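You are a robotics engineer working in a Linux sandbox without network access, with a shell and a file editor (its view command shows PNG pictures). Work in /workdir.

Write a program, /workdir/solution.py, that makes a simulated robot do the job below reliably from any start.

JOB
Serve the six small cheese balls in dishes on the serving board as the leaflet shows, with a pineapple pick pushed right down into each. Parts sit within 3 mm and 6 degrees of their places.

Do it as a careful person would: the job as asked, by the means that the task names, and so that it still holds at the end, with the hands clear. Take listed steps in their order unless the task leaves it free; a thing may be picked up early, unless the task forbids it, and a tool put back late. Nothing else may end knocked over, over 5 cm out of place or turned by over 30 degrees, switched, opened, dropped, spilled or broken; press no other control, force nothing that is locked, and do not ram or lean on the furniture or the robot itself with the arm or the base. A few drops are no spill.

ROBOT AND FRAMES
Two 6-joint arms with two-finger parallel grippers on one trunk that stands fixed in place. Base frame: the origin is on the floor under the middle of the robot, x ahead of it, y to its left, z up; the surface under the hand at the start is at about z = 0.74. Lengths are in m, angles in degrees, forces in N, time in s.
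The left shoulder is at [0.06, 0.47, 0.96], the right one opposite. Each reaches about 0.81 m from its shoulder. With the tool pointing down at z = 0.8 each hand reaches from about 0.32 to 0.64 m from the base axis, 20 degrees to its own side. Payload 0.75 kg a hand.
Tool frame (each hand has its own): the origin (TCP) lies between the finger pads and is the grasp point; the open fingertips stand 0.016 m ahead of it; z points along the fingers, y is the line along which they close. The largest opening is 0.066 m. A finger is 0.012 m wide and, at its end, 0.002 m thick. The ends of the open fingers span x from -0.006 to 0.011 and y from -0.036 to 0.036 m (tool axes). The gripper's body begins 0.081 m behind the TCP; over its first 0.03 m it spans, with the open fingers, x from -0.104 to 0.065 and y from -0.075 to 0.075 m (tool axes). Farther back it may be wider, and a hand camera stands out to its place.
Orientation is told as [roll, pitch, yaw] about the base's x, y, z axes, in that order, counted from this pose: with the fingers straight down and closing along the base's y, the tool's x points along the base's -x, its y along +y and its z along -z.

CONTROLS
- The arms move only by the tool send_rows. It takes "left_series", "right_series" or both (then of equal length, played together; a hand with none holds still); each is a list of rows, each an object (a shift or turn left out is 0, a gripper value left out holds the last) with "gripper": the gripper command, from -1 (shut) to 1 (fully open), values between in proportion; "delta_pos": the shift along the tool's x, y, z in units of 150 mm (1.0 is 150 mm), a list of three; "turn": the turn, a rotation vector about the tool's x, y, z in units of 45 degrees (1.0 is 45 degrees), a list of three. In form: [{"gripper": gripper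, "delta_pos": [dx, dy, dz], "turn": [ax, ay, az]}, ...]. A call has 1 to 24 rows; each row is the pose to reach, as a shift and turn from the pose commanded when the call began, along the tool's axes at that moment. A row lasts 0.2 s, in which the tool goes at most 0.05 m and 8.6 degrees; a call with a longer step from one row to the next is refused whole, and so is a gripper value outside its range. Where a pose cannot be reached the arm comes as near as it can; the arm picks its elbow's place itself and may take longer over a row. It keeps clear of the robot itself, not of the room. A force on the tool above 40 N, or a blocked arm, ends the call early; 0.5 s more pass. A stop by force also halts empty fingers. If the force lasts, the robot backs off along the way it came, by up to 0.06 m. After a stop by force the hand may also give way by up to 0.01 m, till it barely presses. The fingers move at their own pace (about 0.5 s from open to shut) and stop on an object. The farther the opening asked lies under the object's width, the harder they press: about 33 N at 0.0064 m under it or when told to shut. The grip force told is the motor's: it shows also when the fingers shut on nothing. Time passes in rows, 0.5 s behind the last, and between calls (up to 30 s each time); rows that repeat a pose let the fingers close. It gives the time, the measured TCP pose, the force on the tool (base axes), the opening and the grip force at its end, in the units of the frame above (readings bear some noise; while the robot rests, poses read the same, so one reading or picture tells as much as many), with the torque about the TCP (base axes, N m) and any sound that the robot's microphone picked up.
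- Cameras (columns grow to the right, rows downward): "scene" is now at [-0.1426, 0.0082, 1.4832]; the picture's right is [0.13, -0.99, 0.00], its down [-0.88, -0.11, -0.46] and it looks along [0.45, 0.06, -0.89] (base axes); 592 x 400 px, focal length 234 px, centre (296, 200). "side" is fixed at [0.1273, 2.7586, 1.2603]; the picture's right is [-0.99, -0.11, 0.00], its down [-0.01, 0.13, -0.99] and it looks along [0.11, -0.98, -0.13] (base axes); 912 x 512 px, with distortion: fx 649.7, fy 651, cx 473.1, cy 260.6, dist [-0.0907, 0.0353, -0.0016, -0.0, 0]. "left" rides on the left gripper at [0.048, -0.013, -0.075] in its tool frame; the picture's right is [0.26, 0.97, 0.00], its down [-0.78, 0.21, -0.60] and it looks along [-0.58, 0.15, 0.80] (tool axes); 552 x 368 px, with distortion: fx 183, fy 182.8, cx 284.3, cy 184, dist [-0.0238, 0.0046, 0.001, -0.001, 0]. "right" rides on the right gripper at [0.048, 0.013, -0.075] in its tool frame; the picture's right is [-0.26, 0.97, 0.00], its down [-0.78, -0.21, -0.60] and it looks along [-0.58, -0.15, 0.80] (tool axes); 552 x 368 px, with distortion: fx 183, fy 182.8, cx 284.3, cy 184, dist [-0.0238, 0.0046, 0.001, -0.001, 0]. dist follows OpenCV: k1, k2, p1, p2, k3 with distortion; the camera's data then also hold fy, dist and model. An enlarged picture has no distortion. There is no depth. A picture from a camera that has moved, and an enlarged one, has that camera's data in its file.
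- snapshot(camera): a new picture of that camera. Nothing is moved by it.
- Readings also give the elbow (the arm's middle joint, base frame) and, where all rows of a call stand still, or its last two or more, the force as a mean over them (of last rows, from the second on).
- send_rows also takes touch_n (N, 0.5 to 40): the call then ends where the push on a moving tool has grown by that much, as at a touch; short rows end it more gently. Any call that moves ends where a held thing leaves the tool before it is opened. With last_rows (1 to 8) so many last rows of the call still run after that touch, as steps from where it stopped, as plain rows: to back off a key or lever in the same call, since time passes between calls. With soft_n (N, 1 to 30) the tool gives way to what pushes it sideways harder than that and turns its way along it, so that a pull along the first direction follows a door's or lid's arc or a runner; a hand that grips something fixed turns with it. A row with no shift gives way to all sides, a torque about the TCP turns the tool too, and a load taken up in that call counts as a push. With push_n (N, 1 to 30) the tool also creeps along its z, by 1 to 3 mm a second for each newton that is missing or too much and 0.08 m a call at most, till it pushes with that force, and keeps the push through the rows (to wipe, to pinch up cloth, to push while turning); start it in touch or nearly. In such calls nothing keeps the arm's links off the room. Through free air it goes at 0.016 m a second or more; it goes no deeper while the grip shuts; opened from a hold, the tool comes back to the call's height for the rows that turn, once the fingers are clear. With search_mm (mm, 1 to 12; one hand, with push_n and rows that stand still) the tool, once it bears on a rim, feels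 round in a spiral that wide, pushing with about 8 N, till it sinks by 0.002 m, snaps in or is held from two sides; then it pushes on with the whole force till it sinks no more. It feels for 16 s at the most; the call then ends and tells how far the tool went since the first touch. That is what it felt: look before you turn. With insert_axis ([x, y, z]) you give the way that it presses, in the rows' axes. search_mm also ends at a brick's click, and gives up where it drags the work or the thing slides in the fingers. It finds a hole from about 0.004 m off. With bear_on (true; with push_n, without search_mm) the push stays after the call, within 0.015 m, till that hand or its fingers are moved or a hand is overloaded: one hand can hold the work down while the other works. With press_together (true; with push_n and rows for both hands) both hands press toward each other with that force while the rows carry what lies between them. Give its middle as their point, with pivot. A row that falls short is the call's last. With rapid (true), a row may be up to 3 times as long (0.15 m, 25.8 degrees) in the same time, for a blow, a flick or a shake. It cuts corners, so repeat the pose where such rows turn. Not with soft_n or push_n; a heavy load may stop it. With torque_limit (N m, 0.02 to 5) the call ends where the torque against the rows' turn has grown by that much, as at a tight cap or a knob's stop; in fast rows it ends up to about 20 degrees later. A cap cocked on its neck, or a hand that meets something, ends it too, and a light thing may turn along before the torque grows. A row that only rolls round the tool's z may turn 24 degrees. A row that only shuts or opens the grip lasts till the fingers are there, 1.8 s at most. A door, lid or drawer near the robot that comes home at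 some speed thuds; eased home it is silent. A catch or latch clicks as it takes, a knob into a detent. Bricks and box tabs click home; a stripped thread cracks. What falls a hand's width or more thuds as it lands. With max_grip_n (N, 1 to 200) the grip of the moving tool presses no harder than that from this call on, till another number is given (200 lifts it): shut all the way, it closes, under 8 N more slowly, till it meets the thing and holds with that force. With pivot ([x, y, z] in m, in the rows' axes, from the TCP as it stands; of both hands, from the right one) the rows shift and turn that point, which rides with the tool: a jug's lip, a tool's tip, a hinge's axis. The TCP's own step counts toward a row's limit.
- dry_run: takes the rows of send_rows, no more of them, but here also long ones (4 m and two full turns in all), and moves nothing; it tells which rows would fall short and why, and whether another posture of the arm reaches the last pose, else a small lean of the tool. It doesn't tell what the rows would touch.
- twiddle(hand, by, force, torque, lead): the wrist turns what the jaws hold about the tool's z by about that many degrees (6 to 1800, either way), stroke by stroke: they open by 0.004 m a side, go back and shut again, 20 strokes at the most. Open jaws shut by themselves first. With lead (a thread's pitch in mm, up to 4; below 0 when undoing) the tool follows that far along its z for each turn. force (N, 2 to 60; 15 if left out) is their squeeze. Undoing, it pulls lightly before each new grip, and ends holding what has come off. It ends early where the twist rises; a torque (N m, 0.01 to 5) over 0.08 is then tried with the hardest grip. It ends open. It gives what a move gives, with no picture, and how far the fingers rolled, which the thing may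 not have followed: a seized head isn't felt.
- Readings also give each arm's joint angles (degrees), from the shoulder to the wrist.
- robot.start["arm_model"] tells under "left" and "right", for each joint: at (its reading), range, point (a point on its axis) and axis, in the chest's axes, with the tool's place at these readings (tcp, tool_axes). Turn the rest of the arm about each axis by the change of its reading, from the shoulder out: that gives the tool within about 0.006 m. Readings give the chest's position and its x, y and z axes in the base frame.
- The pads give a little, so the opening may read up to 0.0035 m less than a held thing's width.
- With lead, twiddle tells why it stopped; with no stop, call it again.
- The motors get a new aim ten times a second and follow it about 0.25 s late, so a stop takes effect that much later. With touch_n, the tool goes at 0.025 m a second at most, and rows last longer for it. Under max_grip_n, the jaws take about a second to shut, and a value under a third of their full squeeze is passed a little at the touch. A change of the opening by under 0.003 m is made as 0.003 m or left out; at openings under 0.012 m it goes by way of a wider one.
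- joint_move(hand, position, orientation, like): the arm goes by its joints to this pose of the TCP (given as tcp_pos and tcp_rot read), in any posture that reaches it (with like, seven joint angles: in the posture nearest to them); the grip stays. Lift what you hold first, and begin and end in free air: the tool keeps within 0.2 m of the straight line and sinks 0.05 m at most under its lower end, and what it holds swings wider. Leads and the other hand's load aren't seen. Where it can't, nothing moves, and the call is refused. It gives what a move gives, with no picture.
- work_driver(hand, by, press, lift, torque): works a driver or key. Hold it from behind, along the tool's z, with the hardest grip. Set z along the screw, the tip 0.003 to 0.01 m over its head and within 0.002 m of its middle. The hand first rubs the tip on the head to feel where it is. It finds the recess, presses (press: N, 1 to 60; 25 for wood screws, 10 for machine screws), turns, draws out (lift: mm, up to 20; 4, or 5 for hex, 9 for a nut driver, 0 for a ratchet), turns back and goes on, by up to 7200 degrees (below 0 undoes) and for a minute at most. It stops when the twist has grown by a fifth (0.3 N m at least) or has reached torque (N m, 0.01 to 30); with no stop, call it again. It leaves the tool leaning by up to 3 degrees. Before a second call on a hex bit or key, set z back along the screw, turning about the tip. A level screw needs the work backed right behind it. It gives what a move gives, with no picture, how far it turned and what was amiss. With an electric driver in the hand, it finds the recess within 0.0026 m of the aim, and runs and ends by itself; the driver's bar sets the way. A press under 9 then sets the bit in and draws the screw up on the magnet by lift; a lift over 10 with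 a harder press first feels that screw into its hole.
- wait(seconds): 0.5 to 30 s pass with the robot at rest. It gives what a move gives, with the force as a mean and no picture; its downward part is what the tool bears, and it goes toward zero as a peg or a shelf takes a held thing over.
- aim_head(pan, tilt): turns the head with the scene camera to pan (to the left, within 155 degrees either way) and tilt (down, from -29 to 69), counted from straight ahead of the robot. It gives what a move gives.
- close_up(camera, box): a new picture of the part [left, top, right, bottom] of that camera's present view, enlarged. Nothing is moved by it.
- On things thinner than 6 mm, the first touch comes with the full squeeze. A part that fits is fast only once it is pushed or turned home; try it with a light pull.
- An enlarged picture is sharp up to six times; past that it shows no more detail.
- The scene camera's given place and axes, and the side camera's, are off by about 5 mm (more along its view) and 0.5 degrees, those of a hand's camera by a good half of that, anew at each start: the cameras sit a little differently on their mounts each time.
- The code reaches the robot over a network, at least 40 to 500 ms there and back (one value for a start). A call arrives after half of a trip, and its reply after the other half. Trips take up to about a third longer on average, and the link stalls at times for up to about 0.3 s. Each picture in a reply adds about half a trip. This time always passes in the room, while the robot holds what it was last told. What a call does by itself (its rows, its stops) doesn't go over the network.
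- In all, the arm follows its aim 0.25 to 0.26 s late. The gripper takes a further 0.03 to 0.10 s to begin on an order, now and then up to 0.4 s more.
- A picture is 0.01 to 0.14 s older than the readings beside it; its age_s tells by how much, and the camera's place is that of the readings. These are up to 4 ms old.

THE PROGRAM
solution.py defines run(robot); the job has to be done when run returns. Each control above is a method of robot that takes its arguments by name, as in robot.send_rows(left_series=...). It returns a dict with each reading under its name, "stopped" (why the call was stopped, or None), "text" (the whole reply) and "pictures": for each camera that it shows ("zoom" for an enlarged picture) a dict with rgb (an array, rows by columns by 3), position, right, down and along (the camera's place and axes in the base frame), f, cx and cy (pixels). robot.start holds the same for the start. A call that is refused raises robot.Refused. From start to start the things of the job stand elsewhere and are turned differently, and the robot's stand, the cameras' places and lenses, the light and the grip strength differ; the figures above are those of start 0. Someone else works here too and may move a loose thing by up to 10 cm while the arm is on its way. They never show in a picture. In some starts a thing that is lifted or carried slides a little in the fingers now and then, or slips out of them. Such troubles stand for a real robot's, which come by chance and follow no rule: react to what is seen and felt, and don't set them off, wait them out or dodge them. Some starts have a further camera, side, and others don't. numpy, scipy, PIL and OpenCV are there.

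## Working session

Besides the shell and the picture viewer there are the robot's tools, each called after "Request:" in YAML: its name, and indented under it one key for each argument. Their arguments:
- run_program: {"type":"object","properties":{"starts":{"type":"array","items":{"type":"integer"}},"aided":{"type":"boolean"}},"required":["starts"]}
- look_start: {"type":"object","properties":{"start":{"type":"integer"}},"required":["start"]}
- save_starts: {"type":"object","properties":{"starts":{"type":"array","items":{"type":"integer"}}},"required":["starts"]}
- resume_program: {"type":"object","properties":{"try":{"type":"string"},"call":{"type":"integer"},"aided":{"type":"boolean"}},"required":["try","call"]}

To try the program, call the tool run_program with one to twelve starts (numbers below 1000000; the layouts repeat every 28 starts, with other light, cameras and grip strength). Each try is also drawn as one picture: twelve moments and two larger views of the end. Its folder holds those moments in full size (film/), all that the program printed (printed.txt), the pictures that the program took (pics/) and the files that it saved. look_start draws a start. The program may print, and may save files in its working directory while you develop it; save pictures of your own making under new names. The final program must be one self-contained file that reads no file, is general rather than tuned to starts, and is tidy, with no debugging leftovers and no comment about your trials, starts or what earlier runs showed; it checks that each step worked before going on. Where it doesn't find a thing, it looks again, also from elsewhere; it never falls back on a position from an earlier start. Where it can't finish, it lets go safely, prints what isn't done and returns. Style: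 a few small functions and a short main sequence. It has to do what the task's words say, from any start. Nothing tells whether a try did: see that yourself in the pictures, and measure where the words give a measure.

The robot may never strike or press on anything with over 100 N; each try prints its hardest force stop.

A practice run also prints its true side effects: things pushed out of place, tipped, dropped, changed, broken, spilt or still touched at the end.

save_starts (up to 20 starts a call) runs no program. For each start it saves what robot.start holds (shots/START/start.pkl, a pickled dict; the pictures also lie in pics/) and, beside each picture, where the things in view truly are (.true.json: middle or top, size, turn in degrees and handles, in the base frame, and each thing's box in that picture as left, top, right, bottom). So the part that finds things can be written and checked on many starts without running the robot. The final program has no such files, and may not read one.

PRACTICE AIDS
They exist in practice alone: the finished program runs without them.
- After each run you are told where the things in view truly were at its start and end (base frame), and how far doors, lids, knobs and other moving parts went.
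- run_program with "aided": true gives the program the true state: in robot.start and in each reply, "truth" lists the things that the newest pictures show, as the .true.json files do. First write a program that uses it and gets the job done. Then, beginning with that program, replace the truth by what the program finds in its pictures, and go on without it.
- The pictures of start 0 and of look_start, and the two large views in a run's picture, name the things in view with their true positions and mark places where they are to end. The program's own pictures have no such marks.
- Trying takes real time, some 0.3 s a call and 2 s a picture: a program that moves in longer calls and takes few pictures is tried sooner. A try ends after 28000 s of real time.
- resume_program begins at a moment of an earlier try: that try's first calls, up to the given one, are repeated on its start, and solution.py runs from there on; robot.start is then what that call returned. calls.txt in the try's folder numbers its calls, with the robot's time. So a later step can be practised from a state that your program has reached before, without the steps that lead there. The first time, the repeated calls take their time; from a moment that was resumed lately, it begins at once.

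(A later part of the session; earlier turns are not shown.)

```bash
cd /workdir; sed -n 1,460p dev/main.py
```

```text
"""Serves six cheese balls in dishes on the board and pushes a pineapple pick into each.

Everything is found by fitting known outlines to the edges in a picture. The head camera tells roughly where
things are; the hand cameras, calibrated on the board, measure each part, its seat and the result from close by.
Lengths are in metres and angles in radians; a hand's place is the point between the ends of its fingers.
"""
import copy
from collections import Counter, namedtuple
from contextlib import suppress

import cv2
import numpy as np
from scipy.optimize import least_squares
from scipy.spatial.transform import Rotation
from scipy.stats import qmc

X, Y, Z = LEVEL = np.eye(3)
DEGREE = np.pi / 180
FALLEN = 18 * DEGREE  # the tilt from which a part no longer stands
norm = np.linalg.norm


class Trouble(Exception):
    """A step did not work; it is tried again after a fresh look."""


# ---------------------------------------------------------------- geometry

def turn(vector):
    return Rotation.from_rotvec(vector).as_matrix()


def turn_of(matrix):
    return Rotation.from_matrix(matrix).as_rotvec()


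def euler(order, *angles):
    return Rotation.from_euler(order, np.stack(np.broadcast_arrays(*angles), -1)).as_matrix()


def heading(axes):
    return np.arctan2(axes[1, 0], axes[0, 0])


def tilt(axes):
    return np.arccos(np.clip(axes[2, 2], -1, 1))


def tipping(up, most=np.pi):
    """The shortest turn that takes the vertical toward this direction, by at most that angle."""
    hinge = np.cross(Z, up)
    sine = norm(hinge, axis=-1, keepdims=True)
    return turn(hinge / (sine + 1e-12) * np.minimum(np.arctan2(sine, up[..., 2:]), most))


def twist(axes, others):
    """The smallest turn about the vertical that makes these axes square with the others."""
    return (heading(others) - heading(axes) + np.pi / 4) % (np.pi / 2) - np.pi / 4


def fall(axes, least=FALLEN):
    """The turn by which these axes have tipped over; none if it is less than that."""
    return tipping(axes[:, 2]) if tilt(axes) > least else LEVEL


def lattice(*values):
    return np.stack(np.meshgrid(*values, indexing="ij"), -1).reshape(-1, len(values)).astype(float)


def ring(radius, centre):
    angle = np.linspace(0, 2 * np.pi, 72, endpoint=False)
    return centre + radius * np.c_[np.cos(angle), np.sin(angle), 0 * angle]


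def sphere(radius, count=900):
    height, angle = np.linspace(-1, 1, count), 2.39996 * np.arange(count)
    wide = np.sqrt(1 - height**2)
    return radius * np.c_[wide * np.cos(angle), wide * np.sin(angle), height]


# ---------------------------------------------------------------- the things

# A convex cloud of points; the colour direction in which its inside exceeds its surround; the height from which
# its outline counts; whether it is food, which stands out by its hue and hides the food behind it.
Piece = namedtuple("Piece", "cloud tint above food", defaults=[(0, 0, 0), -1.0, False])
Fit = namedtuple("Fit", "place axes quality", defaults=[1.0])

TABLE, BOARD_TOP = 0.740, 0.758
SEATS = lattice([-0.078, 0, 0.078], [-0.038, 0.038], [0])
RECESS = Piece(ring(0.0213, 0))
EDGE = -0.0009 * Z  # the board's edges are rounded
SLAB = Piece(np.r_[lattice(np.linspace(-0.125, 0.125, 26), [-0.08, 0.08], [0]),
                   lattice([-0.125, 0.125], np.linspace(-0.08, 0.08, 17), [0])] + EDGE)
HANDLE = Piece(np.r_[lattice([0.125], [-0.0175, 0.0175], [0]), ring(0.0175, 0.1675 * X)] + EDGE)
LEAFLET = Piece(lattice([0], [-0.21, 0.21], [0, 0.305]) @ turn(20 * DEGREE * Y).T, (0, 0, 1))
RIM = Piece(np.r_[ring(0.0278, 0), ring(0.0278, -0.0012 * Z)], (0, 0, 1))
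BOWL = Piece(np.r_[RIM.cloud, ring(0.019, -0.0168 * Z), ring(0.0178, -0.018 * Z)], RIM.tint)
FLOOR, NESTED = Piece(ring(0.0135, -0.01 * Z)), 0.012 * Z  # inside a dish; how much higher one sits in another
COAT, HOLE = Piece(sphere(0.0185), above=-0.01, food=True), Piece(ring(0.0043, 0.0175 * Z), (0, 0, 1))
CHERRY_UP = 0.0167
CHERRY = Piece(sphere(0.0088) * [1, 1, 0.94] + CHERRY_UP * Z, (0.3, -1, 0), food=True)
CUBE = Piece((lattice([-0.0079, 0.0079], [-0.0079, 0.0079], [-0.0063, 0.0063])[:, None]
              + sphere(0.0011, 40)).reshape(-1, 3), (0.3, 1, -1), food=True)

# loose, seated: the height of a part's middle (of a dish: its rim; of a pick: its cube) where it is kept and where it
# belongs. foot, top: its extent below and above that. bite: how far the fingers reach past it. entry: a height over
# the seat at which the part is still free. travel: the fingertips' height on the way.
Kind = namedtuple("Kind", "layer shape width opening release squeeze bite loose seated foot top entry travel")
DISH = Kind(0, [RIM], width=0.055, opening=0.066, release=0.066, squeeze=8, bite=0.009,
            loose=0.758, seated=0.769, foot=0.018, top=0.0, entry=0.012, travel=0.805)
BALL = Kind(1, [COAT, HOLE], width=0.037, opening=0.048, release=0.041, squeeze=4, bite=0.003,
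            loose=0.761, seated=0.774, foot=0.015, top=0.018, entry=0.008, travel=0.825)
PICK = Kind(2, [CHERRY, CUBE], width=0.018, opening=0.034, release=0.034, squeeze=15, bite=0.003,
            loose=0.768, seated=0.7985, foot=0.023, top=0.038, entry=0.022, travel=0.875)
RIM_UP, CUBE_UP = DISH.seated - BOARD_TOP, 0.0242  # over the board; over the middle of the ball
SPIKED = PICK._replace(shape=[CHERRY, CUBE, Piece(COAT.cloud - CUBE_UP * Z, above=-0.034, food=True)], seated=0.7992)
LAYERS = [DISH, BALL, PICK]
STEPS = [("dish", DISH, range(6)), ("pecan ball", BALL, (0, 3)), ("chive ball", BALL, (2, 5)),
         ("paprika ball", BALL, (1, 4)), ("pick", PICK, range(6))]
Part = namedtuple("Part", "name kind place axes quality", defaults=[1.0])


def board_shape(dished=(), dishes=SEATS):
    """The board with its empty recesses and with the rims of the dishes on the other seats."""
    seats = [Piece(RIM.cloud + dishes[k] + RIM_UP * Z, RIM.tint) if k in dished else Piece(RECESS.cloud + seat)
             for k, seat in enumerate(SEATS)]
    return [SLAB, HANDLE] + seats


def about_face(fit):
    return fit._replace(axes=fit.axes * [-1, -1, 1])


def body(kind, place, axes=LEVEL):
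    """Points round all of a part."""
    base = ring(kind.width / 4, -0.7 * kind.foot * Z)
    return place + np.vstack([piece.cloud for piece in kind.shape] + [base]) @ axes.T


def home_of(kind, stack):
    """Where a part belongs on a measured stack: between the middles of the recess and the dish."""
    base = stack[0].place[2] - BOARD_TOP if kind is DISH else stack[1].place[2] - DISH.seated
    return np.r_[np.mean([fit.place[:2] for fit in stack[:2]], axis=0), base + kind.seated]


def fingers(width, length):
    ends = np.array([[-0.00485, 0, 0], [0.00485, 0, 0], [0.00485, 0.0026, 0], [-0.00485, 0.0026, 0]])
    slopes = np.array([[-0.343, 0.09, -1], [0.157, 0.09, -1], [0.225, 0.358, -1], [-0.343, 0.358, -1]])
    cloud = np.r_[ends, ends + length * slopes] + width / 2 * Y
    return [Piece(cloud * [1, side, 1], (-1, 0, 0), -0.026) for side in (1, -1)]


# ---------------------------------------------------------------- seeing

SCATTER = 2 * qmc.Halton(8, scramble=False).random(12000) - 1
FAINT = 0.02


class View:
    """An undistorted picture with its camera, and a mask of where nothing stands in the way."""

    def __init__(self, picture):
        self.rgb = picture["rgb"].astype(np.float32)
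        self.eye = np.array(picture["position"])
        self.axes = np.array([picture[key] for key in ("right", "down", "along")]).T
        self.f, self.centre = picture["f"], np.array([picture["cx"], picture["cy"]]) - 0.5
        self.clear = np.zeros(self.rgb.shape[:2], np.float32)
        self.clear[3:-3, 3:-3] = 1
        self.slopes = {}

    def depth(self, points):
        return (points - self.eye) @ self.axes[:, 2]

    def pixels(self, points):
        local = (points - self.eye) @ self.axes
        return self.centre + self.f * local[..., :2] / np.maximum(local[..., 2:], 0.001)

    def at_height(self, point, height):
        """The point at that height which shows where this one does."""
        return self.eye + (point - self.eye) * (height - self.eye[2]) / (point[2] - self.eye[2])

    def box(self, points):
        """The part of the picture, in its own proportions, that holds these points."""
        pixels, size = self.pixels(points), np.array(self.rgb.shape[1::-1])
        half = size / 2 * np.clip((np.ptp(pixels, axis=0) / size).max(), 0.2, 1)
        middle = np.clip((pixels.min(0) + pixels.max(0)) / 2, half, size - half)
        return np.r_[middle - half, middle + half].tolist()

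    def hull(self, points):
        points = points[self.depth(points) > 0.005]
        if len(points) < 3:
            return points
        return points[cv2.convexHull(self.pixels(points).astype(np.float32), returnPoints=False)[:, 0]]

    def without(self, clouds, margin=0.002, solid=True):
        """The same view with these bodies, or just their outlines, masked out."""
        view = copy.copy(self)
        view.clear = self.clear.copy()
        for corners in map(self.hull, clouds):
            if len(corners) > 2:
                polygon = self.pixels(corners).astype(np.int32)
                if solid:
                    cv2.fillConvexPoly(view.clear, polygon, 0)
                cv2.polylines(view.clear, [polygon], True, 0, int(2 * margin * self.f / self.depth(corners).max()) + 1)
        return view

    def suited_to(self, piece):
        """For food, the same view with much of light and shade taken out."""
        view = copy.copy(self)
        if piece.food:
            view.rgb = (self.rgb + 15) * (120 / (self.rgb.mean(2, keepdims=True) + 15))**0.6
            view.slopes = self.slopes.setdefault("unshaded", {})
        return view

    def trace(self, shape, place, axes, count):
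        """About count points along the shape's outlines, with their tangents and tints."""
        loops = [(self.hull(place + piece.cloud @ axes.T), piece) for piece in shape]
        loops = [(np.r_[loop, loop[:1]], piece) for loop, piece in loops if len(loop) > 2]
        runs = [np.r_[0, norm(np.diff(loop, axis=0), axis=1).cumsum()] for loop, _ in loops]
        if not runs:
            raise Trouble("the camera looks elsewhere")
        spacing, rows = sum(run[-1] for run in runs) / count, []
        ranges = [norm(place + axes @ piece.cloud.mean(0) - self.eye) for _, piece in loops]
        for (loop, piece), run, far in zip(loops, runs, ranges):
            marks = np.linspace(0, run[-1], 2 * max(int(run[-1] / spacing), 8) + 1)
            points = np.array([np.interp(marks, run, values) for values in loop.T]).T
            middles, tangents = points[1::2], 0.05 * np.diff(points[::2], axis=0)
            row = np.c_[middles, tangents, np.tile(piece.tint, (len(middles), 1))]
            shown = (middles - place) @ axes[:, 2] > piece.above
            for (other, cover), near in zip(loops, ranges):
                if piece.food and cover.food and near < far:
                    front = self.pixels(other).astype(np.float32)
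                    shown &= [cv2.pointPolygonTest(front, pixel, False) < 0 for pixel in self.pixels(middles).tolist()]
            rows.append(row[shown])
        return np.split(np.vstack(rows), 3, axis=1)

    def normals(self, points, tangents):
        pixels = self.pixels(points)
        ahead = self.pixels(points + tangents) - pixels
        return pixels, ahead[..., ::-1] * [1, -1] / (norm(ahead, axis=-1, keepdims=True) + 1e-9)

    def contrast(self, pixels, normals, tints, blur):
        """The squared colour slope across an outline (none if it runs against the tint) and along it."""
        if blur not in self.slopes:
            soft = cv2.GaussianBlur(self.rgb, (0, 0), blur)
            scale = blur / 8 / (cv2.GaussianBlur(self.rgb.mean(2), (0, 0), 3 * blur + 3) + 15)[..., None]
            self.slopes[blur] = [cv2.Sobel(soft, cv2.CV_32F, *order) * scale for order in ((1, 0), (0, 1))]
        right, down = (sample(slope, pixels) for slope in self.slopes[blur])
        nx, ny = np.split(normals.astype(np.float32), 2, axis=-1)
        across, along = right * nx + down * ny, right * ny - down * nx
        return (across**2).sum(-1) * ((across * tints).sum(-1) <= 0), (along**2).sum(-1)

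    def support(self, points, tangents, tints, blur):
        """How well the picture's edges follow an outline: about 1 if fully, about 0 by chance."""
        pixels, normals = self.normals(points, tangents)
        across, along = self.contrast(pixels, normals, tints, blur)
        seen = sample(self.clear, pixels)
        votes = seen * (across - along) / (across + along + FAINT**2)
        return votes.sum(-1) / (0.8 * seen.sum(-1) + 0.2 * seen.shape[-1])


def sample(image, pixels):
    at = pixels.astype(np.float32).reshape(-1, pixels.shape[-2], 2)
    return cv2.remap(image, at, None, cv2.INTER_LINEAR).reshape(pixels.shape[:-1] + image.shape[2:])


def leeway(*shifts, turns=()):
    """The ways in which a pose may be off, each as far as it can: rows of a shift and a rotation vector."""
    return np.array([np.r_[shift, 0, 0, 0] for shift in shifts] + [np.r_[0, 0, 0, vector] for vector in turns])


def swings(lever, vectors):
    """The leeway of turning about a point from which the lever leads to the pose."""
    return np.array([np.r_[np.cross(vector, lever), vector] for vector in vectors])


def sway(view, points, middle, spread):
    """How far each way of the spread moves the points in the picture."""
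    moved = points + 1e-3 * (spread[:, None, :3] + np.cross(spread[:, None, 3:], points - middle))
    return 1e3 * (view.pixels(moved) - view.pixels(points))


def search(view, shape, guess, spread, grain, count):
    """Moves scattered round the guess, about a grain apart, with their scores: the best first."""
    points, tangents, tints = view.trace(shape, guess.place, guess.axes, count)
    scale = view.f / max(norm(guess.place - view.eye), view.depth(guess.place))
    extents = np.median(norm(sway(view, points, guess.place, spread), axis=-1), axis=1) / (grain * scale)
    tries = int(np.prod(np.maximum(2 * extents, 1))) + 30
    moves = np.r_[np.zeros((1, 6)), SCATTER[:tries, np.argsort(np.argsort(-extents))] @ spread]
    places, turns = guess.place + moves[:, :3], turn(moves[:, 3:])
    back = turns.transpose(0, 2, 1)
    scores = view.support((points - guess.place) @ back + places[:, None], tangents @ back, tints,
                          max(round(1.2 * grain * scale) / 2, 1.0))
    order = np.argsort(-scores)
    return moves[order], scores[order], max(1.5 * grain * scale, 3)


def refine(view, shape, guess, spread, move, reach):
    """Draws the moved outline onto the nearest edges, in ever narrower windows."""
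    weights = np.linalg.lstsq(spread.T, move, rcond=None)[0]
    for window in np.geomspace(reach, 1.5, 6):
        place = guess.place + move[:3]
        points, tangents, tints = view.trace(shape, place, turn(move[3:]) @ guess.axes, 100 + 30 * len(shape))
        pixels, normals = view.normals(points, tangents)
        offsets = np.linspace(-2 * window, 2 * window, 25)
        across, along = view.contrast(pixels[:, None] + offsets[:, None] * normals[:, None], normals[:, None],
                                      tints[:, None], 1.0)
        edge = np.maximum(across - along, 0)
        peak = (edge * np.exp(-(offsets / window)**2)).argmax(1)
        near = edge * np.exp(-0.5 * (offsets - offsets[peak, None])**2)
        misses = near @ offsets / (near.sum(1) + 1e-12)
        trust = sample(view.clear, pixels) * near.max(1) / (near.max(1) + FAINT**2)
        slopes = (sway(view, points, place, spread) * normals).sum(-1)
        change = np.zeros(len(spread))
        for _ in range(4):
            weighted = slopes * trust / (1 + (2.5 * (misses - change @ slopes) / window)**2)**2
            change = np.linalg.solve(weighted @ slopes.T + 16 * np.eye(len(spread)), weighted @ misses - 16 * weights)
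        weights = weights + change
        move = weights @ spread
    place, axes = guess.place + move[:3], turn(move[3:]) @ guess.axes
    return Fit(place, axes, view.support(*view.trace(shape, place, axes, 200), 1.0))


def locate(view, shape, guess, spread, grain=0.0007, keep=4):
    view = view.suited_to(shape[0])
    moves, _, reach = search(view, shape, guess, spread, grain, 80)
    return max((refine(view, shape, guess, spread, move, reach) for move in moves[:keep]), key=lambda fit: fit.quality)


def locate_turned(view, shape, guess, shifts, turns):
    """Takes a turn against the guess for real only if it fits clearly better."""
    plain = locate(view, shape, guess, leeway(*shifts))
    turned = locate(view, shape, plain, leeway(*np.multiply(shifts, 0.7), turns=turns), 0.001)
    return turned if turned.quality > plain.quality + 0.03 else plain


def lying_pick(view, cherry, depth, sag):
    """The likeliest pose of a fallen pick whose cherry shows at that place, give or take a depth and a slope."""
    fits = []
    for axes in euler("ZY", np.arange(0, 360, 30) * DEGREE, np.pi / 2):
        lever, ray = -CHERRY_UP * axes[:, 2], (cherry - view.eye) / norm(cherry - view.eye)
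        spread = np.r_[leeway(0.003 * X, 0.003 * Y, depth * ray),
                       swings(lever, [20 * DEGREE * Z, sag * axes[:, 1], sag * axes[:, 2]])]
        fits.append(locate(view, PICK.shape, Fit(cherry + lever, axes), spread, 0.0012, 1))
    return max(fits, key=lambda fit: fit.quality)


def tipped_dish(view, middle, likely=Z):
    """The pose of a dish that shows about there, turned any way; in doubt, the one that opens the likely way."""
    ray, fits = (middle - view.eye) / norm(middle - view.eye), []
    for axes in tipping(sphere(1, 40) + 1e-6):
        lever = DISH.foot / 2 * axes[:, 2]
        spread = np.r_[leeway(0.02 * X, 0.02 * Y, 0.012 * ray), swings(lever, 20 * DEGREE * axes.T[:2])]
        fits.append(locate(view, [RIM, BOWL], Fit(middle + lever, axes), spread, 0.002, 2))

    def merit(fit):
        floor = view.support(*view.trace([FLOOR], fit.place, fit.axes, 40), 1.0) * (fit.axes[:, 2] @ ray < -0.7)
        return fit.quality + 0.15 * floor - 0.05 * norm(fit.axes[:, 2] - likely)
    return max(fits, key=merit)


def ball_axes(view, centre, before=LEVEL):
    """How a ball lies, by its grey hole; if that does not show though the top does, it faces away."""
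    toward = (view.eye - centre) / norm(view.eye - centre)
    ups = np.array([up for up in sphere(1, 4000) if up @ toward > 0.35])
    disc = np.r_[HOLE.cloud[::3] * [0.7, 0.7, 1], HOLE.cloud[::6] * [0.3, 0.3, 1]]
    logs = np.log(sample(view.rgb, view.pixels(centre + disc @ tipping(ups).transpose(0, 2, 1))) + 20)
    grey = np.sort(logs[..., 2] - logs[..., :2].max(-1))[:, :len(disc) // 2].mean(1)
    grey += 0.12 * (ups[:, 2] > np.cos(FALLEN)) - np.median(grey)
    shown = grey.max() > 0.36
    if not sample(view.clear, view.pixels(centre + disc)).all() or not shown and tilt(before) > FALLEN:
        return before
    return fall(tipping(ups[grey.argmax()] if shown else -toward, 80 * DEGREE))


def table_cells(view, spacing, height):
    """A lattice of the places on the table that show in a view."""
    cells = lattice(np.arange(0.16, 0.9, spacing), np.arange(-0.594, 0.6, spacing), [height])
    return cells[(sample(view.clear, view.pixels(cells)) > 0) & (view.depth(cells) > 0.05)]


def spot(view, piece, height, least):
    """All places on the table where the piece shows at that height, the clearest first."""
    view, fits = view.suited_to(piece), []
    spread, grain = leeway(0.021 * X, 0.021 * Y), 0.0015 if piece is CHERRY else 0.002
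    for place in table_cells(view, 0.036, height):
        moves, scores, reach = search(view, [piece], Fit(place, LEVEL), spread, grain, 24)
        if scores[0] > 0.7 * least:
            fits.append(refine(view, [piece], Fit(place, LEVEL), spread, moves[0], reach))
    return distinct([fit for fit in fits if fit.quality > least], 0.9 * np.ptp(piece.cloud[:, 0]))


def pale_spots(view):
    """The places on the table that are much paler than what lies round them, the clearest first."""
    cells = table_cells(view, 0.008, BOARD_TOP)
    pallor = view.clear * np.log((view.rgb[..., 2] + 5)**2 / (view.rgb[..., 0] + 5))
    inside, outside = (sample(pallor, view.pixels(cells[:, None] + ring(r, 0) @ view.axes.T)) for r in (0.009, 0.037))
    gains = inside.mean(1) - np.maximum(np.quantile(outside, 0.85, axis=1), np.median(inside))
    return distinct([Fit(cell, LEVEL, gain) for cell, gain in zip(cells, gains) if gain > 0.4], 0.04)


def distinct(fits, apart):
    kept = []
    for fit in sorted(fits, key=lambda fit: -fit.quality):
        if all(norm(fit.place - other.place) > apart for other in kept):
            kept.append(fit)
    return kept


def colours(view, centre, radius):
    """The logarithms of the colours that a round body shows."""
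    disc = np.vstack([ring(share * radius, 0) for share in (0.25, 0.45, 0.65)]) @ view.axes.T
    return np.log(sample(view.rgb, view.pixels(centre + disc)) + 5)


def name_of(view, kind, fit):
    """What the colours at a pose say it is; None if it is no part of that kind."""
    logs = colours(view, fit.place + (-DISH.foot / 2, 0, CHERRY_UP)[kind.layer] * fit.axes[:, 2], kind.width / 2)
    red, green, blue = np.median(logs, axis=0)
    if kind is DISH:
        return "dish" if red - blue < 0.5 and green > 4 else None
    if kind is PICK:
        return "pick" if red - green > 0.7 else None
    if red - green < -0.05 and green - blue > 0.3:
        return "chive ball"
    if red - green > 0.75:
        return "paprika ball"
    return "pecan ball" if red - blue > 0.35 and logs[:, 1].std() > 0.15 else None


def handle_vote(view, board):
    """Above nil if the picture shows the handle at the board's head rather than at its foot."""
    sides = lattice(np.linspace(0.13, 0.17, 15), [-0.0175, 0.0175], [0]) @ board.axes.T
    tangents = np.tile(1e-4 * board.axes[:, 0], (len(sides), 1))
    head, foot = (view.support(board.place + way * sides, tangents, 0 * tangents, 1.5) for way in (1, -1))
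    return head - foot


def find_board(view, dished):
    """Tries the board round the clearest recesses and dishes, at every heading."""
    seeds = spot(view, RECESS, BOARD_TOP, 0.6)[:5]
    if dished:
        seeds += [Fit(fit.place * [1, 1, 0] + BOARD_TOP * Z, LEVEL) for fit in spot(view, RIM, DISH.seated, 0.4)[:8]]
    shape, best = board_shape(dished), Fit(None, None, 0.0)
    for seed in seeds:
        for seat in SEATS:
            shifted = [piece._replace(cloud=piece.cloud - seat) for piece in shape]
            fit = locate(view, shifted, seed, leeway(0.002 * X, 0.002 * Y, turns=[np.pi * Z]), 0.002, 1)
            if fit.quality > best.quality:
                best = Fit(fit.place - fit.axes @ seat, fit.axes, fit.quality)
    return best


# ---------------------------------------------------------------- the arms

SHOULDERS = {"left": np.array([0.06, 0.47, 0.96]), "right": np.array([0.06, -0.47, 0.96])}
UPPER, FORE, HAND, TIP = np.hypot(0.3, 0.06), 0.3, 0.2, np.array([0.002, 0, 0.017])
DOWN, WRIST_TO_TOOL = np.diag([-1.0, 1, -1]), np.array([[0, 0, 1.0], [0, 1, 0], [-1, 0, 0]])
# How far each joint stays off its aim under a unit load, when it has turned backward and forward.
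LAGS = DEGREE * np.array([[0.17, 1.77, 0.70, 0.17, 0.25, 0.14], [-0.18, 0.28, 0.07, -0.16, -0.12, -0.15]])
```

```bash
cd /workdir; sed -n 460,900p dev/main.py
```

```text
LAGS = DEGREE * np.array([[0.17, 1.77, 0.70, 0.17, 0.25, 0.14], [-0.18, 0.28, 0.07, -0.16, -0.12, -0.15]])
SAG = LAGS.mean(0)
GIVE = DEGREE * np.array([0.25, 0.33, 0.3, 0.6, 0.6, 0.6])  # how far each joint yields to one newton metre
ERROR_SIZES = np.r_[DEGREE * np.array([1, 1, 1, 3, 3, 3, 0.5, 0.5, 0.5]), 0.015, 0.015, 0.005]


def attitude(yaw, lean):
    """The hand's axes with the fingers leaning out of the vertical toward yaw."""
    return euler("ZY", yaw, -lean) @ DOWN


def forward(q):
    """The TCP, from the shoulder, and the hand's axes at these joint angles."""
    upper, fore = euler("ZY", q[0], q[1]), euler("ZY", q[0], q[1] + q[2])
    axes = fore @ euler("XYX", *q[3:]) @ WRIST_TO_TOOL
    return UPPER * upper[:, 0] + FORE * fore[:, 0] + HAND * axes[:, 2], axes


def burden(q):
    """The load on each joint."""
    fore = np.cos(q[1] + q[2])
    return np.array([1, np.cos(q[1]) + 0.55 * fore, 0.25 + fore, 1, 1, 1])


def arm_angles(place, point):
    """Swing, lift and elbow that bring a point, given in the forearm's frame, to a place."""
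    (x, y, z), (ahead, aside, up) = place.T, point.T
    out, length = np.sqrt(np.maximum(x**2 + y**2 - aside**2, 1e-6)), np.hypot(ahead, up)
    bend = np.arccos(np.clip((out**2 + z**2 - UPPER**2 - length**2) / (2 * UPPER * length), -1, 1))
    lift = -np.arctan2(z, out) - np.arctan2(length * np.sin(bend), UPPER + length * np.cos(bend))
    return np.stack([np.arctan2(y, x) - np.arctan2(aside, out), lift, bend + np.arctan2(up, ahead)], -1)


def inverse(place, axes):
    q = arm_angles(place - HAND * axes[..., 2], FORE * X)
    wrist = np.swapaxes(euler("ZY", q[..., 0], q[..., 1] + q[..., 2]), -1, -2) @ axes @ WRIST_TO_TOOL.T
    return np.concatenate([q, Rotation.from_matrix(wrist).as_euler("XYX")], -1)


class Arm:
    """One arm, moved by where its fingertips truly are, with its joints' sag and friction made up for."""

    def __init__(self, robot, side, on_snap):
        self.robot, self.side, self.shoulder, self.on_snap = robot, side, SHOULDERS[side], on_snap
        self.errors = np.zeros(12)  # joint offsets, turn of the camera, shift against the head camera
        self.aim, self.parked = None, False
        self.load = self.lean = self.source = None  # the held part in the hand's frame, its upright lean, its origin
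        self.note(robot.start)
        self.lens = View(robot.start["pictures"][side])
        place, axes = forward(self.q)
        self.mount = axes.T @ (self.lens.eye - self.shoulder - place), axes.T @ self.lens.axes
        self.eye = self.mount[0] - TIP

    def pose(self, q, errors):
        place, axes = forward(q + errors[:6])
        return self.shoulder + errors[9:] + place + axes @ TIP, axes

    def camera(self, q, errors):
        place, axes = self.pose(q, errors)
        axes = axes @ turn(errors[6:9])
        return place + axes @ self.eye, axes @ self.mount[1]

    def joints(self, place, axes):
        return inverse(place - axes @ TIP - self.shoulder - self.errors[9:], axes) - self.errors[:6]

    def settle(self, tcp, axes):
        self.q = inverse(tcp - self.shoulder, axes)
        self.place, self.axes = self.pose(self.q, self.errors)

    def note(self, reply):
        self.width = reply[self.side + "_grip_width"]
        self.settle(np.array(reply[self.side + "_tcp_pos"]),
                    euler("xyz", *np.radians(reply[self.side + "_tcp_rot"])) @ DOWN)

    def look(self, points=None, mask=True):
        """A picture, enlarged to these points, with the fingers masked out."""
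        self.lens.eye, self.lens.axes = self.camera(self.q, self.errors)
        box = [0, 0, *self.lens.rgb.shape[1::-1]] if points is None else self.lens.box(points)
        view = View(self.robot.close_up(camera=self.side, box=box)["pictures"]["zoom"])
        axes = view.axes @ self.mount[1].T
        self.settle(view.eye - axes @ self.mount[0], axes)
        view.eye, view.axes = self.camera(self.q, self.errors)
        return view.without([self.place + piece.cloud @ self.axes.T for piece in fingers(self.width, 0.075) if mask])

    def send(self, aims, width=None, **options):
        place, axes = self.aim
        moves = np.array([np.r_[axes.T @ (p - place) / 0.15, turn_of(axes.T @ a) / (45 * DEGREE)] for p, a in aims])
        shares = np.linspace(0, 1, int(norm(moves[0]) / 0.18) + 2)[1:-1]  # a long first row is split up
        rows = [{"delta_pos": move[:3], "turn": move[3:]} for move in np.r_[np.outer(shares, moves[0]), moves].tolist()]
        if width:
            rows[0]["gripper"] = min(width / 0.033 - 1, 1)
        reply = self.robot.send_rows(**{self.side + "_series": rows}, **options)
        self.note(reply)
        self.aim = aims[-1]
        if "snap" in (reply.get("heard") or ""):
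            self.on_snap(self.place)
        if self.load and ("left the tool" in (reply["stopped"] or "") or self.width < self.load.kind.width - 0.005):
            self.load, reply["stopped"] = None, reply["stopped"] or "the part has slipped out"
        if reply["stopped"] or "out of reach" in reply["text"]:
            self.aim = forward(self.q - SAG * burden(self.q))
            raise Trouble(reply["stopped"] or "the hand cannot go there")

    def grip(self, width, **options):
        self.send([self.aim], width, **options)

    def let_go(self, width):
        self.load = None
        self.grip(width)
        self.rise(self.place[2] + 0.045)

    def path(self, place, axes, count):
        """Joint angles along the straight line to a pose; the wrist's joints turn evenly, so it never locks."""
        t = np.linspace(0, 1, count + 1)[:, None]
        share, offsets = t * t * (3 - 2 * t), self.errors[:6]
        wrist = (self.q + offsets + share * (self.joints(place, axes) - self.q))[:, 3:]
        tips = FORE * X + euler("XYX", *wrist.T) @ WRIST_TO_TOOL @ (HAND * Z + TIP)
        places = self.place + share * (place - self.place) - self.shoulder - self.errors[9:]
        return np.c_[arm_angles(places, tips), wrist] - offsets

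    def step(self, place, axes, pace=0.025):
        """One move, each joint aimed ahead by its lag."""
        attitudes = Rotation.from_matrix([forward(q)[1] for q in self.path(place, axes, 20)])
        spin = 20 * (attitudes[:-1].inv() * attitudes[1:]).magnitude().max()
        path = self.path(place, axes, int(max(1.5 * norm(place - self.place) / pace, spin / 0.09)) + 1)
        rates = np.diff(path, axis=0)
        moving = np.abs(rates).sum(0) > DEGREE * np.array([0.025, 0.03, 0.04, 0.1, 0.1, 0.1])
        lags = np.where(moving, np.where(rates > 0, LAGS[1], LAGS[0]), SAG)
        rows = [*zip(path, np.r_[lags[:1], lags]), *[(path[-1], lags[-1])] * 2, (path[-1], SAG)]
        aims = [forward(q - lag * burden(q)) for q, lag in rows]
        self.parked = False
        for first in range(0, len(aims), 19):
            self.send(aims[first:first + 19])

    def press(self, place, axes, force):
        """Bears straight down at a pose with that force; aiming lower would also push sideways."""
        q = self.joints(place, axes)
        sinks = np.array([place[2] - self.pose(q + 1e-4 * unit, self.errors)[0][2] for unit in np.eye(6)]) / 1e-4
        lags = np.where(np.abs(sinks) > 0.03, np.where(sinks > 0, LAGS[1], LAGS[0]), SAG) * burden(q)
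        self.send([forward(q - lags + GIVE * sinks * force * share) for share in (0.6, 0.7, 0.8, 0.9, 1, 1)])

    def go(self, place, axes, within=0.003, tries=4, pace=0.025):
        """Moves until the readings are within that distance of the place."""
        lead = np.zeros(3)
        for _ in range(tries):
            aligned = norm(turn_of(self.axes.T @ axes)) < DEGREE
            if aligned and norm((place - self.place) * [1, 1, 0.7]) < within:
                return
            self.step(place + lead, self.axes if aligned else axes, pace)
            lead = np.clip(lead + 0.4 * (place - self.place), -0.003, 0.003)
        if norm(place - self.place) > 2 * within + 0.004:
            raise Trouble("the hand does not get there")

    def rise(self, height):
        if self.place[2] < height - 0.005:
            self.step(self.place + (height - self.place[2]) * Z, self.axes, pace=0.015)

    def travel(self, place, axes, height):
        """Up to the height, across, and down to the place."""
        if norm((place - self.place)[:2]) > 0.03:
            self.rise(height)
            self.step(np.r_[place[:2], max(height, place[2])], axes)
        self.go(place, axes, within=0.004)

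    def park(self):
        if self.parked:
            return
        place = self.shoulder + [0.24, 0, 0.09]
        if self.aim is not None:
            self.rise(0.88)
            self.step(place, attitude(0, 0))
        self.note(self.robot.joint_move(hand=self.side, position=place.tolist(), orientation=[0, 0, 0],
                                        like=[0, -20, 0, 115, 0, 80, 0]))
        self.aim, self.parked = (place - self.shoulder, attitude(0, 0)), True

    def find_fingertips(self):
        """Learns where the camera sits against the fingers."""
        shape = fingers(self.width, 0.03)
        around = self.place + lattice([-0.015, 0.015], [-0.055, 0.055], [-0.02, 0.01]) @ self.axes.T
        fit = locate(self.look(around, mask=False), shape, Fit(self.place, self.axes), leeway(*0.011 * LEVEL), 0.0012)
        if fit.quality > 0.6:
            self.eye = self.eye - self.axes.T @ (fit.place - self.place)
        return fit.quality > 0.6

    def learn(self, sightings, board):
        """Solves for the arm's errors from the board's poses in the camera's frame."""
        def misfit(scaled):
            rows = [scaled]
            for q, place, axes in sightings:
                eye, frame = self.camera(q, scaled * ERROR_SIZES)
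                rows += [(eye + frame @ place - board.place) / 0.0007,
                         turn_of(frame @ axes @ board.axes.T) / (0.25 * DEGREE)]
            return np.concatenate(rows)
        result = least_squares(misfit, self.errors / ERROR_SIZES, loss="soft_l1", f_scale=2)
        self.errors = result.x * ERROR_SIZES
        self.place, self.axes = self.pose(self.q, self.errors)
        return np.abs(result.fun[12:]).reshape(-1, 6).max(1)


# ---------------------------------------------------------------- choosing postures

LEANS, ALL_LEANS = DEGREE * np.arange(-50, 51, 5), DEGREE * np.arange(-130, 131, 10)
STEEP = -32 * DEGREE  # a pick held at a lean below this is only set into its ball, at any yaw, and then taken anew
LOWEST = DEGREE * np.array([-110, -170, 17, -135, 12, -160])
HIGHEST = DEGREE * np.array([110, -10, 158, 135, 115, 160])
EASY = DEGREE * np.array([10, 5, 28, 60, 15, 40])
GRIPPER = np.r_[lattice(np.linspace(-0.106, 0.063, 5), np.linspace(-0.075, 0.075, 7), [-0.098, -0.128]),
                lattice([-0.035, 0.035], [-0.035, 0.035], [-0.217]), lattice([0], [-0.04, 0.04], [0])]
ROBOT_FRONT, ROBOT_TOP = 0.183, 0.895
SKEW = 0.2  # the slope of a dish's rim from one finger to the other at which it can no longer be held
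HOPELESS = 100
MOST_MOVES, MOST_TROUBLES = 90, 8  # in all; in a row
Move = namedtuple("Move", "cost arm part lean seat goal")


def barrier(margin, easy):
    """A cost that is nil while the margin is easy and hopeless once it is gone."""
    return 3 * np.clip(1 - margin / easy, 0, None)**2 + HOPELESS * (margin < 0)


class Job:
    def __init__(self, robot):
        self.robot, self.arms = robot, [Arm(robot, side, self.note_snap) for side in SHOULDERS]
        self.board = self.leaflet = self.lens = None
        self.handle_votes = 0.0
        self.layers = [0] * len(SEATS)  # how many parts are checked and done on each seat
        self.dishes = SEATS.copy()  # where they stand on the board, within the play of their recesses
        self.parts = []  # the other parts as last seen, the surest first
        self.checks, self.absences, self.snapped = Counter(), Counter(), set()
        self.mistaken, self.vacated = [], []  # places where no part was after all; places that parts have left
        self.troubles, self.goal = 0, None
        self.chance = np.random.default_rng(0)

    def seat(self, index, kind):
        return (self.board.place + self.board.axes @ SEATS[index]) * [1, 1, 0] + kind.seated * Z

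    def seat_under(self, place):
        return next((k for k in range(len(SEATS)) if norm((self.seat(k, DISH) - place)[:2]) < 0.012), None)

    def origin(self, part):
        """The seat on which a part is the next layer, if any."""
        seat = self.seat_under(part.place)
        return seat if seat is not None and self.layers[seat] == part.kind.layer else None

    def off_board(self, places):
        """How far these places are outside the board and its handle."""
        local = ((places - self.board.place) @ self.board.axes)[..., :2]
        slab, handle = np.abs(local) - [0.125, 0.08], np.abs(local - [0.125, 0]) - [0.06, 0.0175]
        return np.minimum(slab.max(-1), handle.max(-1))

    def on_board(self, place):
        return self.off_board(place) < 0.005

    def note_snap(self, place):
        self.snapped |= {self.seat_under(place)} - {None}

    def standing(self):
        """The kind and place of every part that is known to stand somewhere."""
        done = [(kind, self.seat(k, kind)) for k, count in enumerate(self.layers) for kind in LAYERS[:count]]
        return done + [(part.kind, part.place) for part in self.parts]

    def strain(self, arm, places, axes):
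        """How awkward these hand poses are for the joints, and how near they bring the gripper to anything."""
        q = arm.joints(places, axes)
        cost = barrier(np.minimum(q - LOWEST, HIGHEST - q), EASY).sum(1)
        points = places[:, None] + GRIPPER @ axes.transpose(0, 2, 1)
        front = np.maximum(points[:, :-2, 0] - arm.errors[9] - ROBOT_FRONT, points[:, :-2, 2] - ROBOT_TOP)
        ahead, aside, up = np.moveaxis((points - self.leaflet.place) @ self.leaflet.axes, -1, 0)
        leaflet = np.maximum(0.36 * up - ahead, np.abs(aside) - 0.21)
        cost += barrier(front.min(1), 0.015) + barrier(leaflet.min(1) + 0.01, 0.045)
        gaps = points[:, :-2, 2] - BOARD_TOP
        for kind, place in self.standing():
            near = norm(points[:, :-2, :2] - place[:2], axis=-1) < kind.width / 2 + 0.02
            gaps = np.where(near, np.minimum(gaps, points[:, :-2, 2] - place[2] - kind.top), gaps)
        return cost + barrier(gaps.min(1) - 0.004, 0.02)

    def crowding(self, kind, place, ends):
        """How near these fingertips, round a part at that place, come to other parts and to the board's side."""
        gaps = [norm((ends - other)[..., :2], axis=-1) - neighbour.width / 2
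                for neighbour, other in self.standing() if norm((other - place)[:2]) > 0.02]
        gap = np.min(gaps + [self.off_board(ends) + self.on_board(place)], axis=(0, 2))
        return 8 * np.clip(1 - gap / 0.012, 0, 1)

    def postures(self, arm, kind, place, axes, leans=LEANS, putting=False):
        """For each lean that it has once the part is upright, the cost and the axes of the best hand to hold it."""
        outward = np.arctan2(*(place - arm.shoulder)[1::-1])
        lean, count = lattice(leans, np.arange(-18, 18)).T
        yaw = 10 * DEGREE * count + twist(turn(outward * Z), fall(axes).T @ axes)
        hands = fall(axes) @ attitude(outward + yaw, lean)
        tips = place + kind.bite * hands[..., 2]
        high = arm.joints(tips * [1, 1, 0] + kind.travel * Z, hands)
        cost = self.strain(arm, tips, hands) + barrier(np.minimum(high - LOWEST, HIGHEST - high), EASY / 2).sum(1)
        cost += HOPELESS * ((kind is PICK) & (count % 9 > 0) & ~(putting & (lean < STEEP)))
        cost += self.crowding(kind, place, tips[:, None] + kind.opening / 2 * hands[:, None, :, 1] * [[-1], [1]])
        cost += barrier(0.3 - np.abs(hands[:, 2, 1]), 0.3) + 0.5 * yaw**2
        cost += (kind is DISH) * barrier(SKEW - 0.05 - np.abs(hands[..., 1] @ axes[:, 2]), 0.12)
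        cost += ((np.arctan2(-hands[:, 2, 0], -hands[:, 2, 2]) / DEGREE - 22) / (12 if kind is PICK else 20))**2
        cost = (cost + self.chance.random(len(cost)) * min(self.troubles, 3)).reshape(len(leans), -1)
        return cost.min(1), hands.reshape(*cost.shape, 3, 3)[np.arange(len(leans)), cost.argmin(1)]

    def holder(self):
        return next((arm for arm in self.arms if arm.load), None)

    def moves(self, kind, parts, waiting):
        """For each waiting seat that can be served, the best move: straight there or by way of another seat."""
        holder, taken = self.holder(), {self.seat_under(part.place) for part in self.parts}
        free = [k for k, count in enumerate(self.layers) if count == kind.layer and k not in taken]
        staying = self.snapped | {k for k, layer in self.checks if layer == kind.layer}
        puts = {(arm, k): self.postures(arm, kind, self.seat(k, kind), self.board.axes, putting=True)[0]
                for arm in self.arms for k in set(free) | set(waiting)}
        if holder:
            takes = [(holder, holder.load, None, np.where(LEANS == holder.lean, 0, HOPELESS))]
        else:
            takes = [(arm, part, self.origin(part), self.postures(arm, kind, part.place, part.axes)[0])
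                     for arm in self.arms for part in parts]

        def options(goal):
            detours = {via: 2 + min((puts[arm, via] + puts[arm, goal]).min() for arm in self.arms)
                       for via in free if goal in free}
            for seat, further in {**detours, goal: 0}.items():
                for arm, part, origin, cost in takes:
                    if origin == seat or seat in free and origin not in staying:
                        costs = cost + puts[arm, seat] + further
                        yield Move(costs.min(), arm, part, LEANS[costs.argmin()], seat, goal)

        best = [min(options(goal), key=lambda move: move.cost, default=None) for goal in waiting]
        return sorted((move for move in best if move and move.cost < HOPELESS), key=lambda move: move.cost)

    def choose(self, kind, parts, waiting):
        """A fallen part goes first, to its easiest seat; then the seat that was begun, or else the hardest one."""
        fallen = [part for part in parts if tilt(part.axes) > FALLEN and not self.holder()]
        moves = self.moves(kind, fallen, waiting)[:1] if fallen else self.moves(kind, parts, waiting)
        return next((move for move in moves if move.goal == self.goal), moves[-1] if moves else None)

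    def shifts(self, part):
        """The ways to lay a part on a vacated place: cost, arm, lean, and the part's turn and place there."""
        kind, others = part.kind, [place for _, place in self.standing() if place is not part.place]
        for arm in self.arms:
            costs, hands = self.postures(arm, kind, part.place, part.axes, ALL_LEANS)
            for place in np.reshape(self.vacated, (-1, 3)) + kind.width / 2 * Z:
                if costs.min() < HOPELESS and all(norm((place - other)[:2]) > 0.06 for other in others):
                    for spin in turn(np.arange(0, 360, 30)[:, None] * DEGREE * Z):
                        laying = self.strain(arm, place[None], spin @ hands[None, costs.argmin()])[0]
                        if laying < HOPELESS:
                            onward = [self.postures(one, kind, place, spin @ part.axes)[0] for one in self.arms]
                            yield costs.min() + laying + np.min(onward), arm, ALL_LEANS[costs.argmin()], spin, place

    # ------------------------------------------------------------ finding things

    def park(self, but=None):
        for arm in self.arms:
            if arm is not but:
                arm.park()

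    def head_view(self, *points):
        return View(self.robot.close_up(camera="scene", box=self.lens.box(np.array(points)))["pictures"]["zoom"])

    def table_view(self, y):
        return self.head_view([0.19, y, TABLE], [0.84, y, TABLE])

    def hand_views(self):
        """Pictures from high up, of what the robot's own front hides from its head."""
        for x, y, lean in ((0.3, 0.3, -25), (0.33, 0.08, -10), (0.5, 0.25, 5)):
            for arm in self.arms:
                self.park(but=arm)
                place = np.array([x, y * np.sign(arm.shoulder[1]), 0.97])
                arm.travel(place, attitude(np.arctan2(*(place - arm.shoulder)[1::-1]) / 2, lean * DEGREE), 0.97)
                yield arm.look()

    def dished(self):
        return [k for k, count in enumerate(self.layers) if count]

    def find_board(self):
        self.park()
        for y in (0.03, 0.2, -0.15):
            view = self.table_view(y)
            fit = find_board(view, self.dished())
            if fit.quality > 0.4:
                ahead = fit.axes[:, 0] @ self.board.axes[:, 0] if self.board else handle_vote(view, fit)
                self.board = fit if ahead > 0 else about_face(fit)
                return
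        raise Trouble("the board is not found")

    def find_dishes(self):
        """Tells by the board's outline how the dishes stand in their recesses, and if another has fallen into one."""
        self.find_board()
        view = self.head_view(*self.board.place + ring(0.19, 0))
        view = view.without([body(kind, place) for kind, place in self.standing() if kind is not DISH])
        spread = leeway(0.004 * X, 0.004 * Y, 0.02 * (self.board.place - view.eye), turns=[2 * DEGREE * Z])
        dishes = [body(DISH, self.seat(k, DISH)) for k in self.dished()]
        board = locate(view.without(dishes, 0.003), [SLAB, HANDLE], self.board, spread)
        for k in self.dished():
            guess = Fit(board.place + board.axes @ SEATS[k] + RIM_UP * Z, LEVEL)
            fit = locate(view, DISH.shape, guess, leeway(0.004 * X, 0.004 * Y))
            self.dishes[k] = SEATS[k] + (min(fit.quality, board.quality) > 0.5) * (fit.place - guess.place) @ board.axes
            if self.layers[k] == 1 and fit.quality < 0.8:
                upper = locate(view, DISH.shape, Fit(guess.place + NESTED, LEVEL),
                               leeway(0.003 * X, 0.003 * Y, turns=15 * DEGREE * LEVEL[:2]))
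                if upper.quality > max(fit.quality + 0.15, 0.75):
                    self.parts.append(Part("dish", DISH, self.seat(k, DISH) + NESTED, LEVEL))

    def poses(self, view, kind, fit):
        """The poses that a part which shows like that may have: on a seat, on the board, or where it is kept."""
        raised = view.at_height(fit.place, kind.seated)
        if kind is not PICK:
            return [fit._replace(place=raised) if self.on_board(raised) else fit]
        cherry = view.at_height(fit.place + CHERRY_UP * Z, BOARD_TOP + PICK.width / 2)
        cherry = cherry if self.on_board(cherry) else view.at_height(cherry, TABLE + PICK.width / 2)
        lying = lying_pick(view, cherry, 0.001, DEGREE)
        standing = locate(view, PICK.shape, fit if self.seat_under(raised) is None else Fit(raised, LEVEL),
                          leeway(0.001 * X, 0.001 * Y, turns=[45 * DEGREE * Z]), 0.0005)
        return [standing, lying._replace(quality=lying.quality - 0.08)]

    def printed(self, place):
        """Whether what seems to be at that place is on the leaflet."""
        ahead, aside, _ = (place - self.leaflet.place) @ self.leaflet.axes
        return ahead > 0 and abs(aside) < 0.22 + 0.2 * ahead

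    def credit(self, fit):
        return fit.quality - 0.25 * sum(norm(fit.place - place) < 0.01 for place in self.mistaken)

    def parts_in(self, view, kind):
        """The parts of a kind that show in a view and are not done yet."""
        for seen in spot(view, kind.shape[0], kind.loose, (0.6, 0.58, 0.33)[kind.layer]):
            name, seat = name_of(view, kind, seen), self.seat_under(view.at_height(seen.place, kind.seated))
            if name and not self.printed(seen.place) and (seat is None or self.layers[seat] == kind.layer):
                fit = max(self.poses(view, kind, seen), key=self.credit)
                if (self.credit(fit) if seat is None else fit.quality) > 0.35:
                    yield Part(name, kind, fit.place, fit.axes, self.credit(fit))

    def tipped_dishes_in(self, view):
        """The dishes in a view that lean on something."""
        view = view.without([body(kind, place) for kind, place in self.standing()], 0.004)
        spots = [fit.place for fit in pale_spots(view) if not self.printed(fit.place)]
        for fit in (tipped_dish(view, place) for place in spots[:3]):
            if self.credit(fit) > 0.65 and name_of(view, DISH, fit):
                yield Part("dish", DISH, fit.place, fit.axes, self.credit(fit))

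    def knows(self, name):
        return self.holder() or any(part.name == name for part in self.parts)

    def survey(self, name, kind):
```

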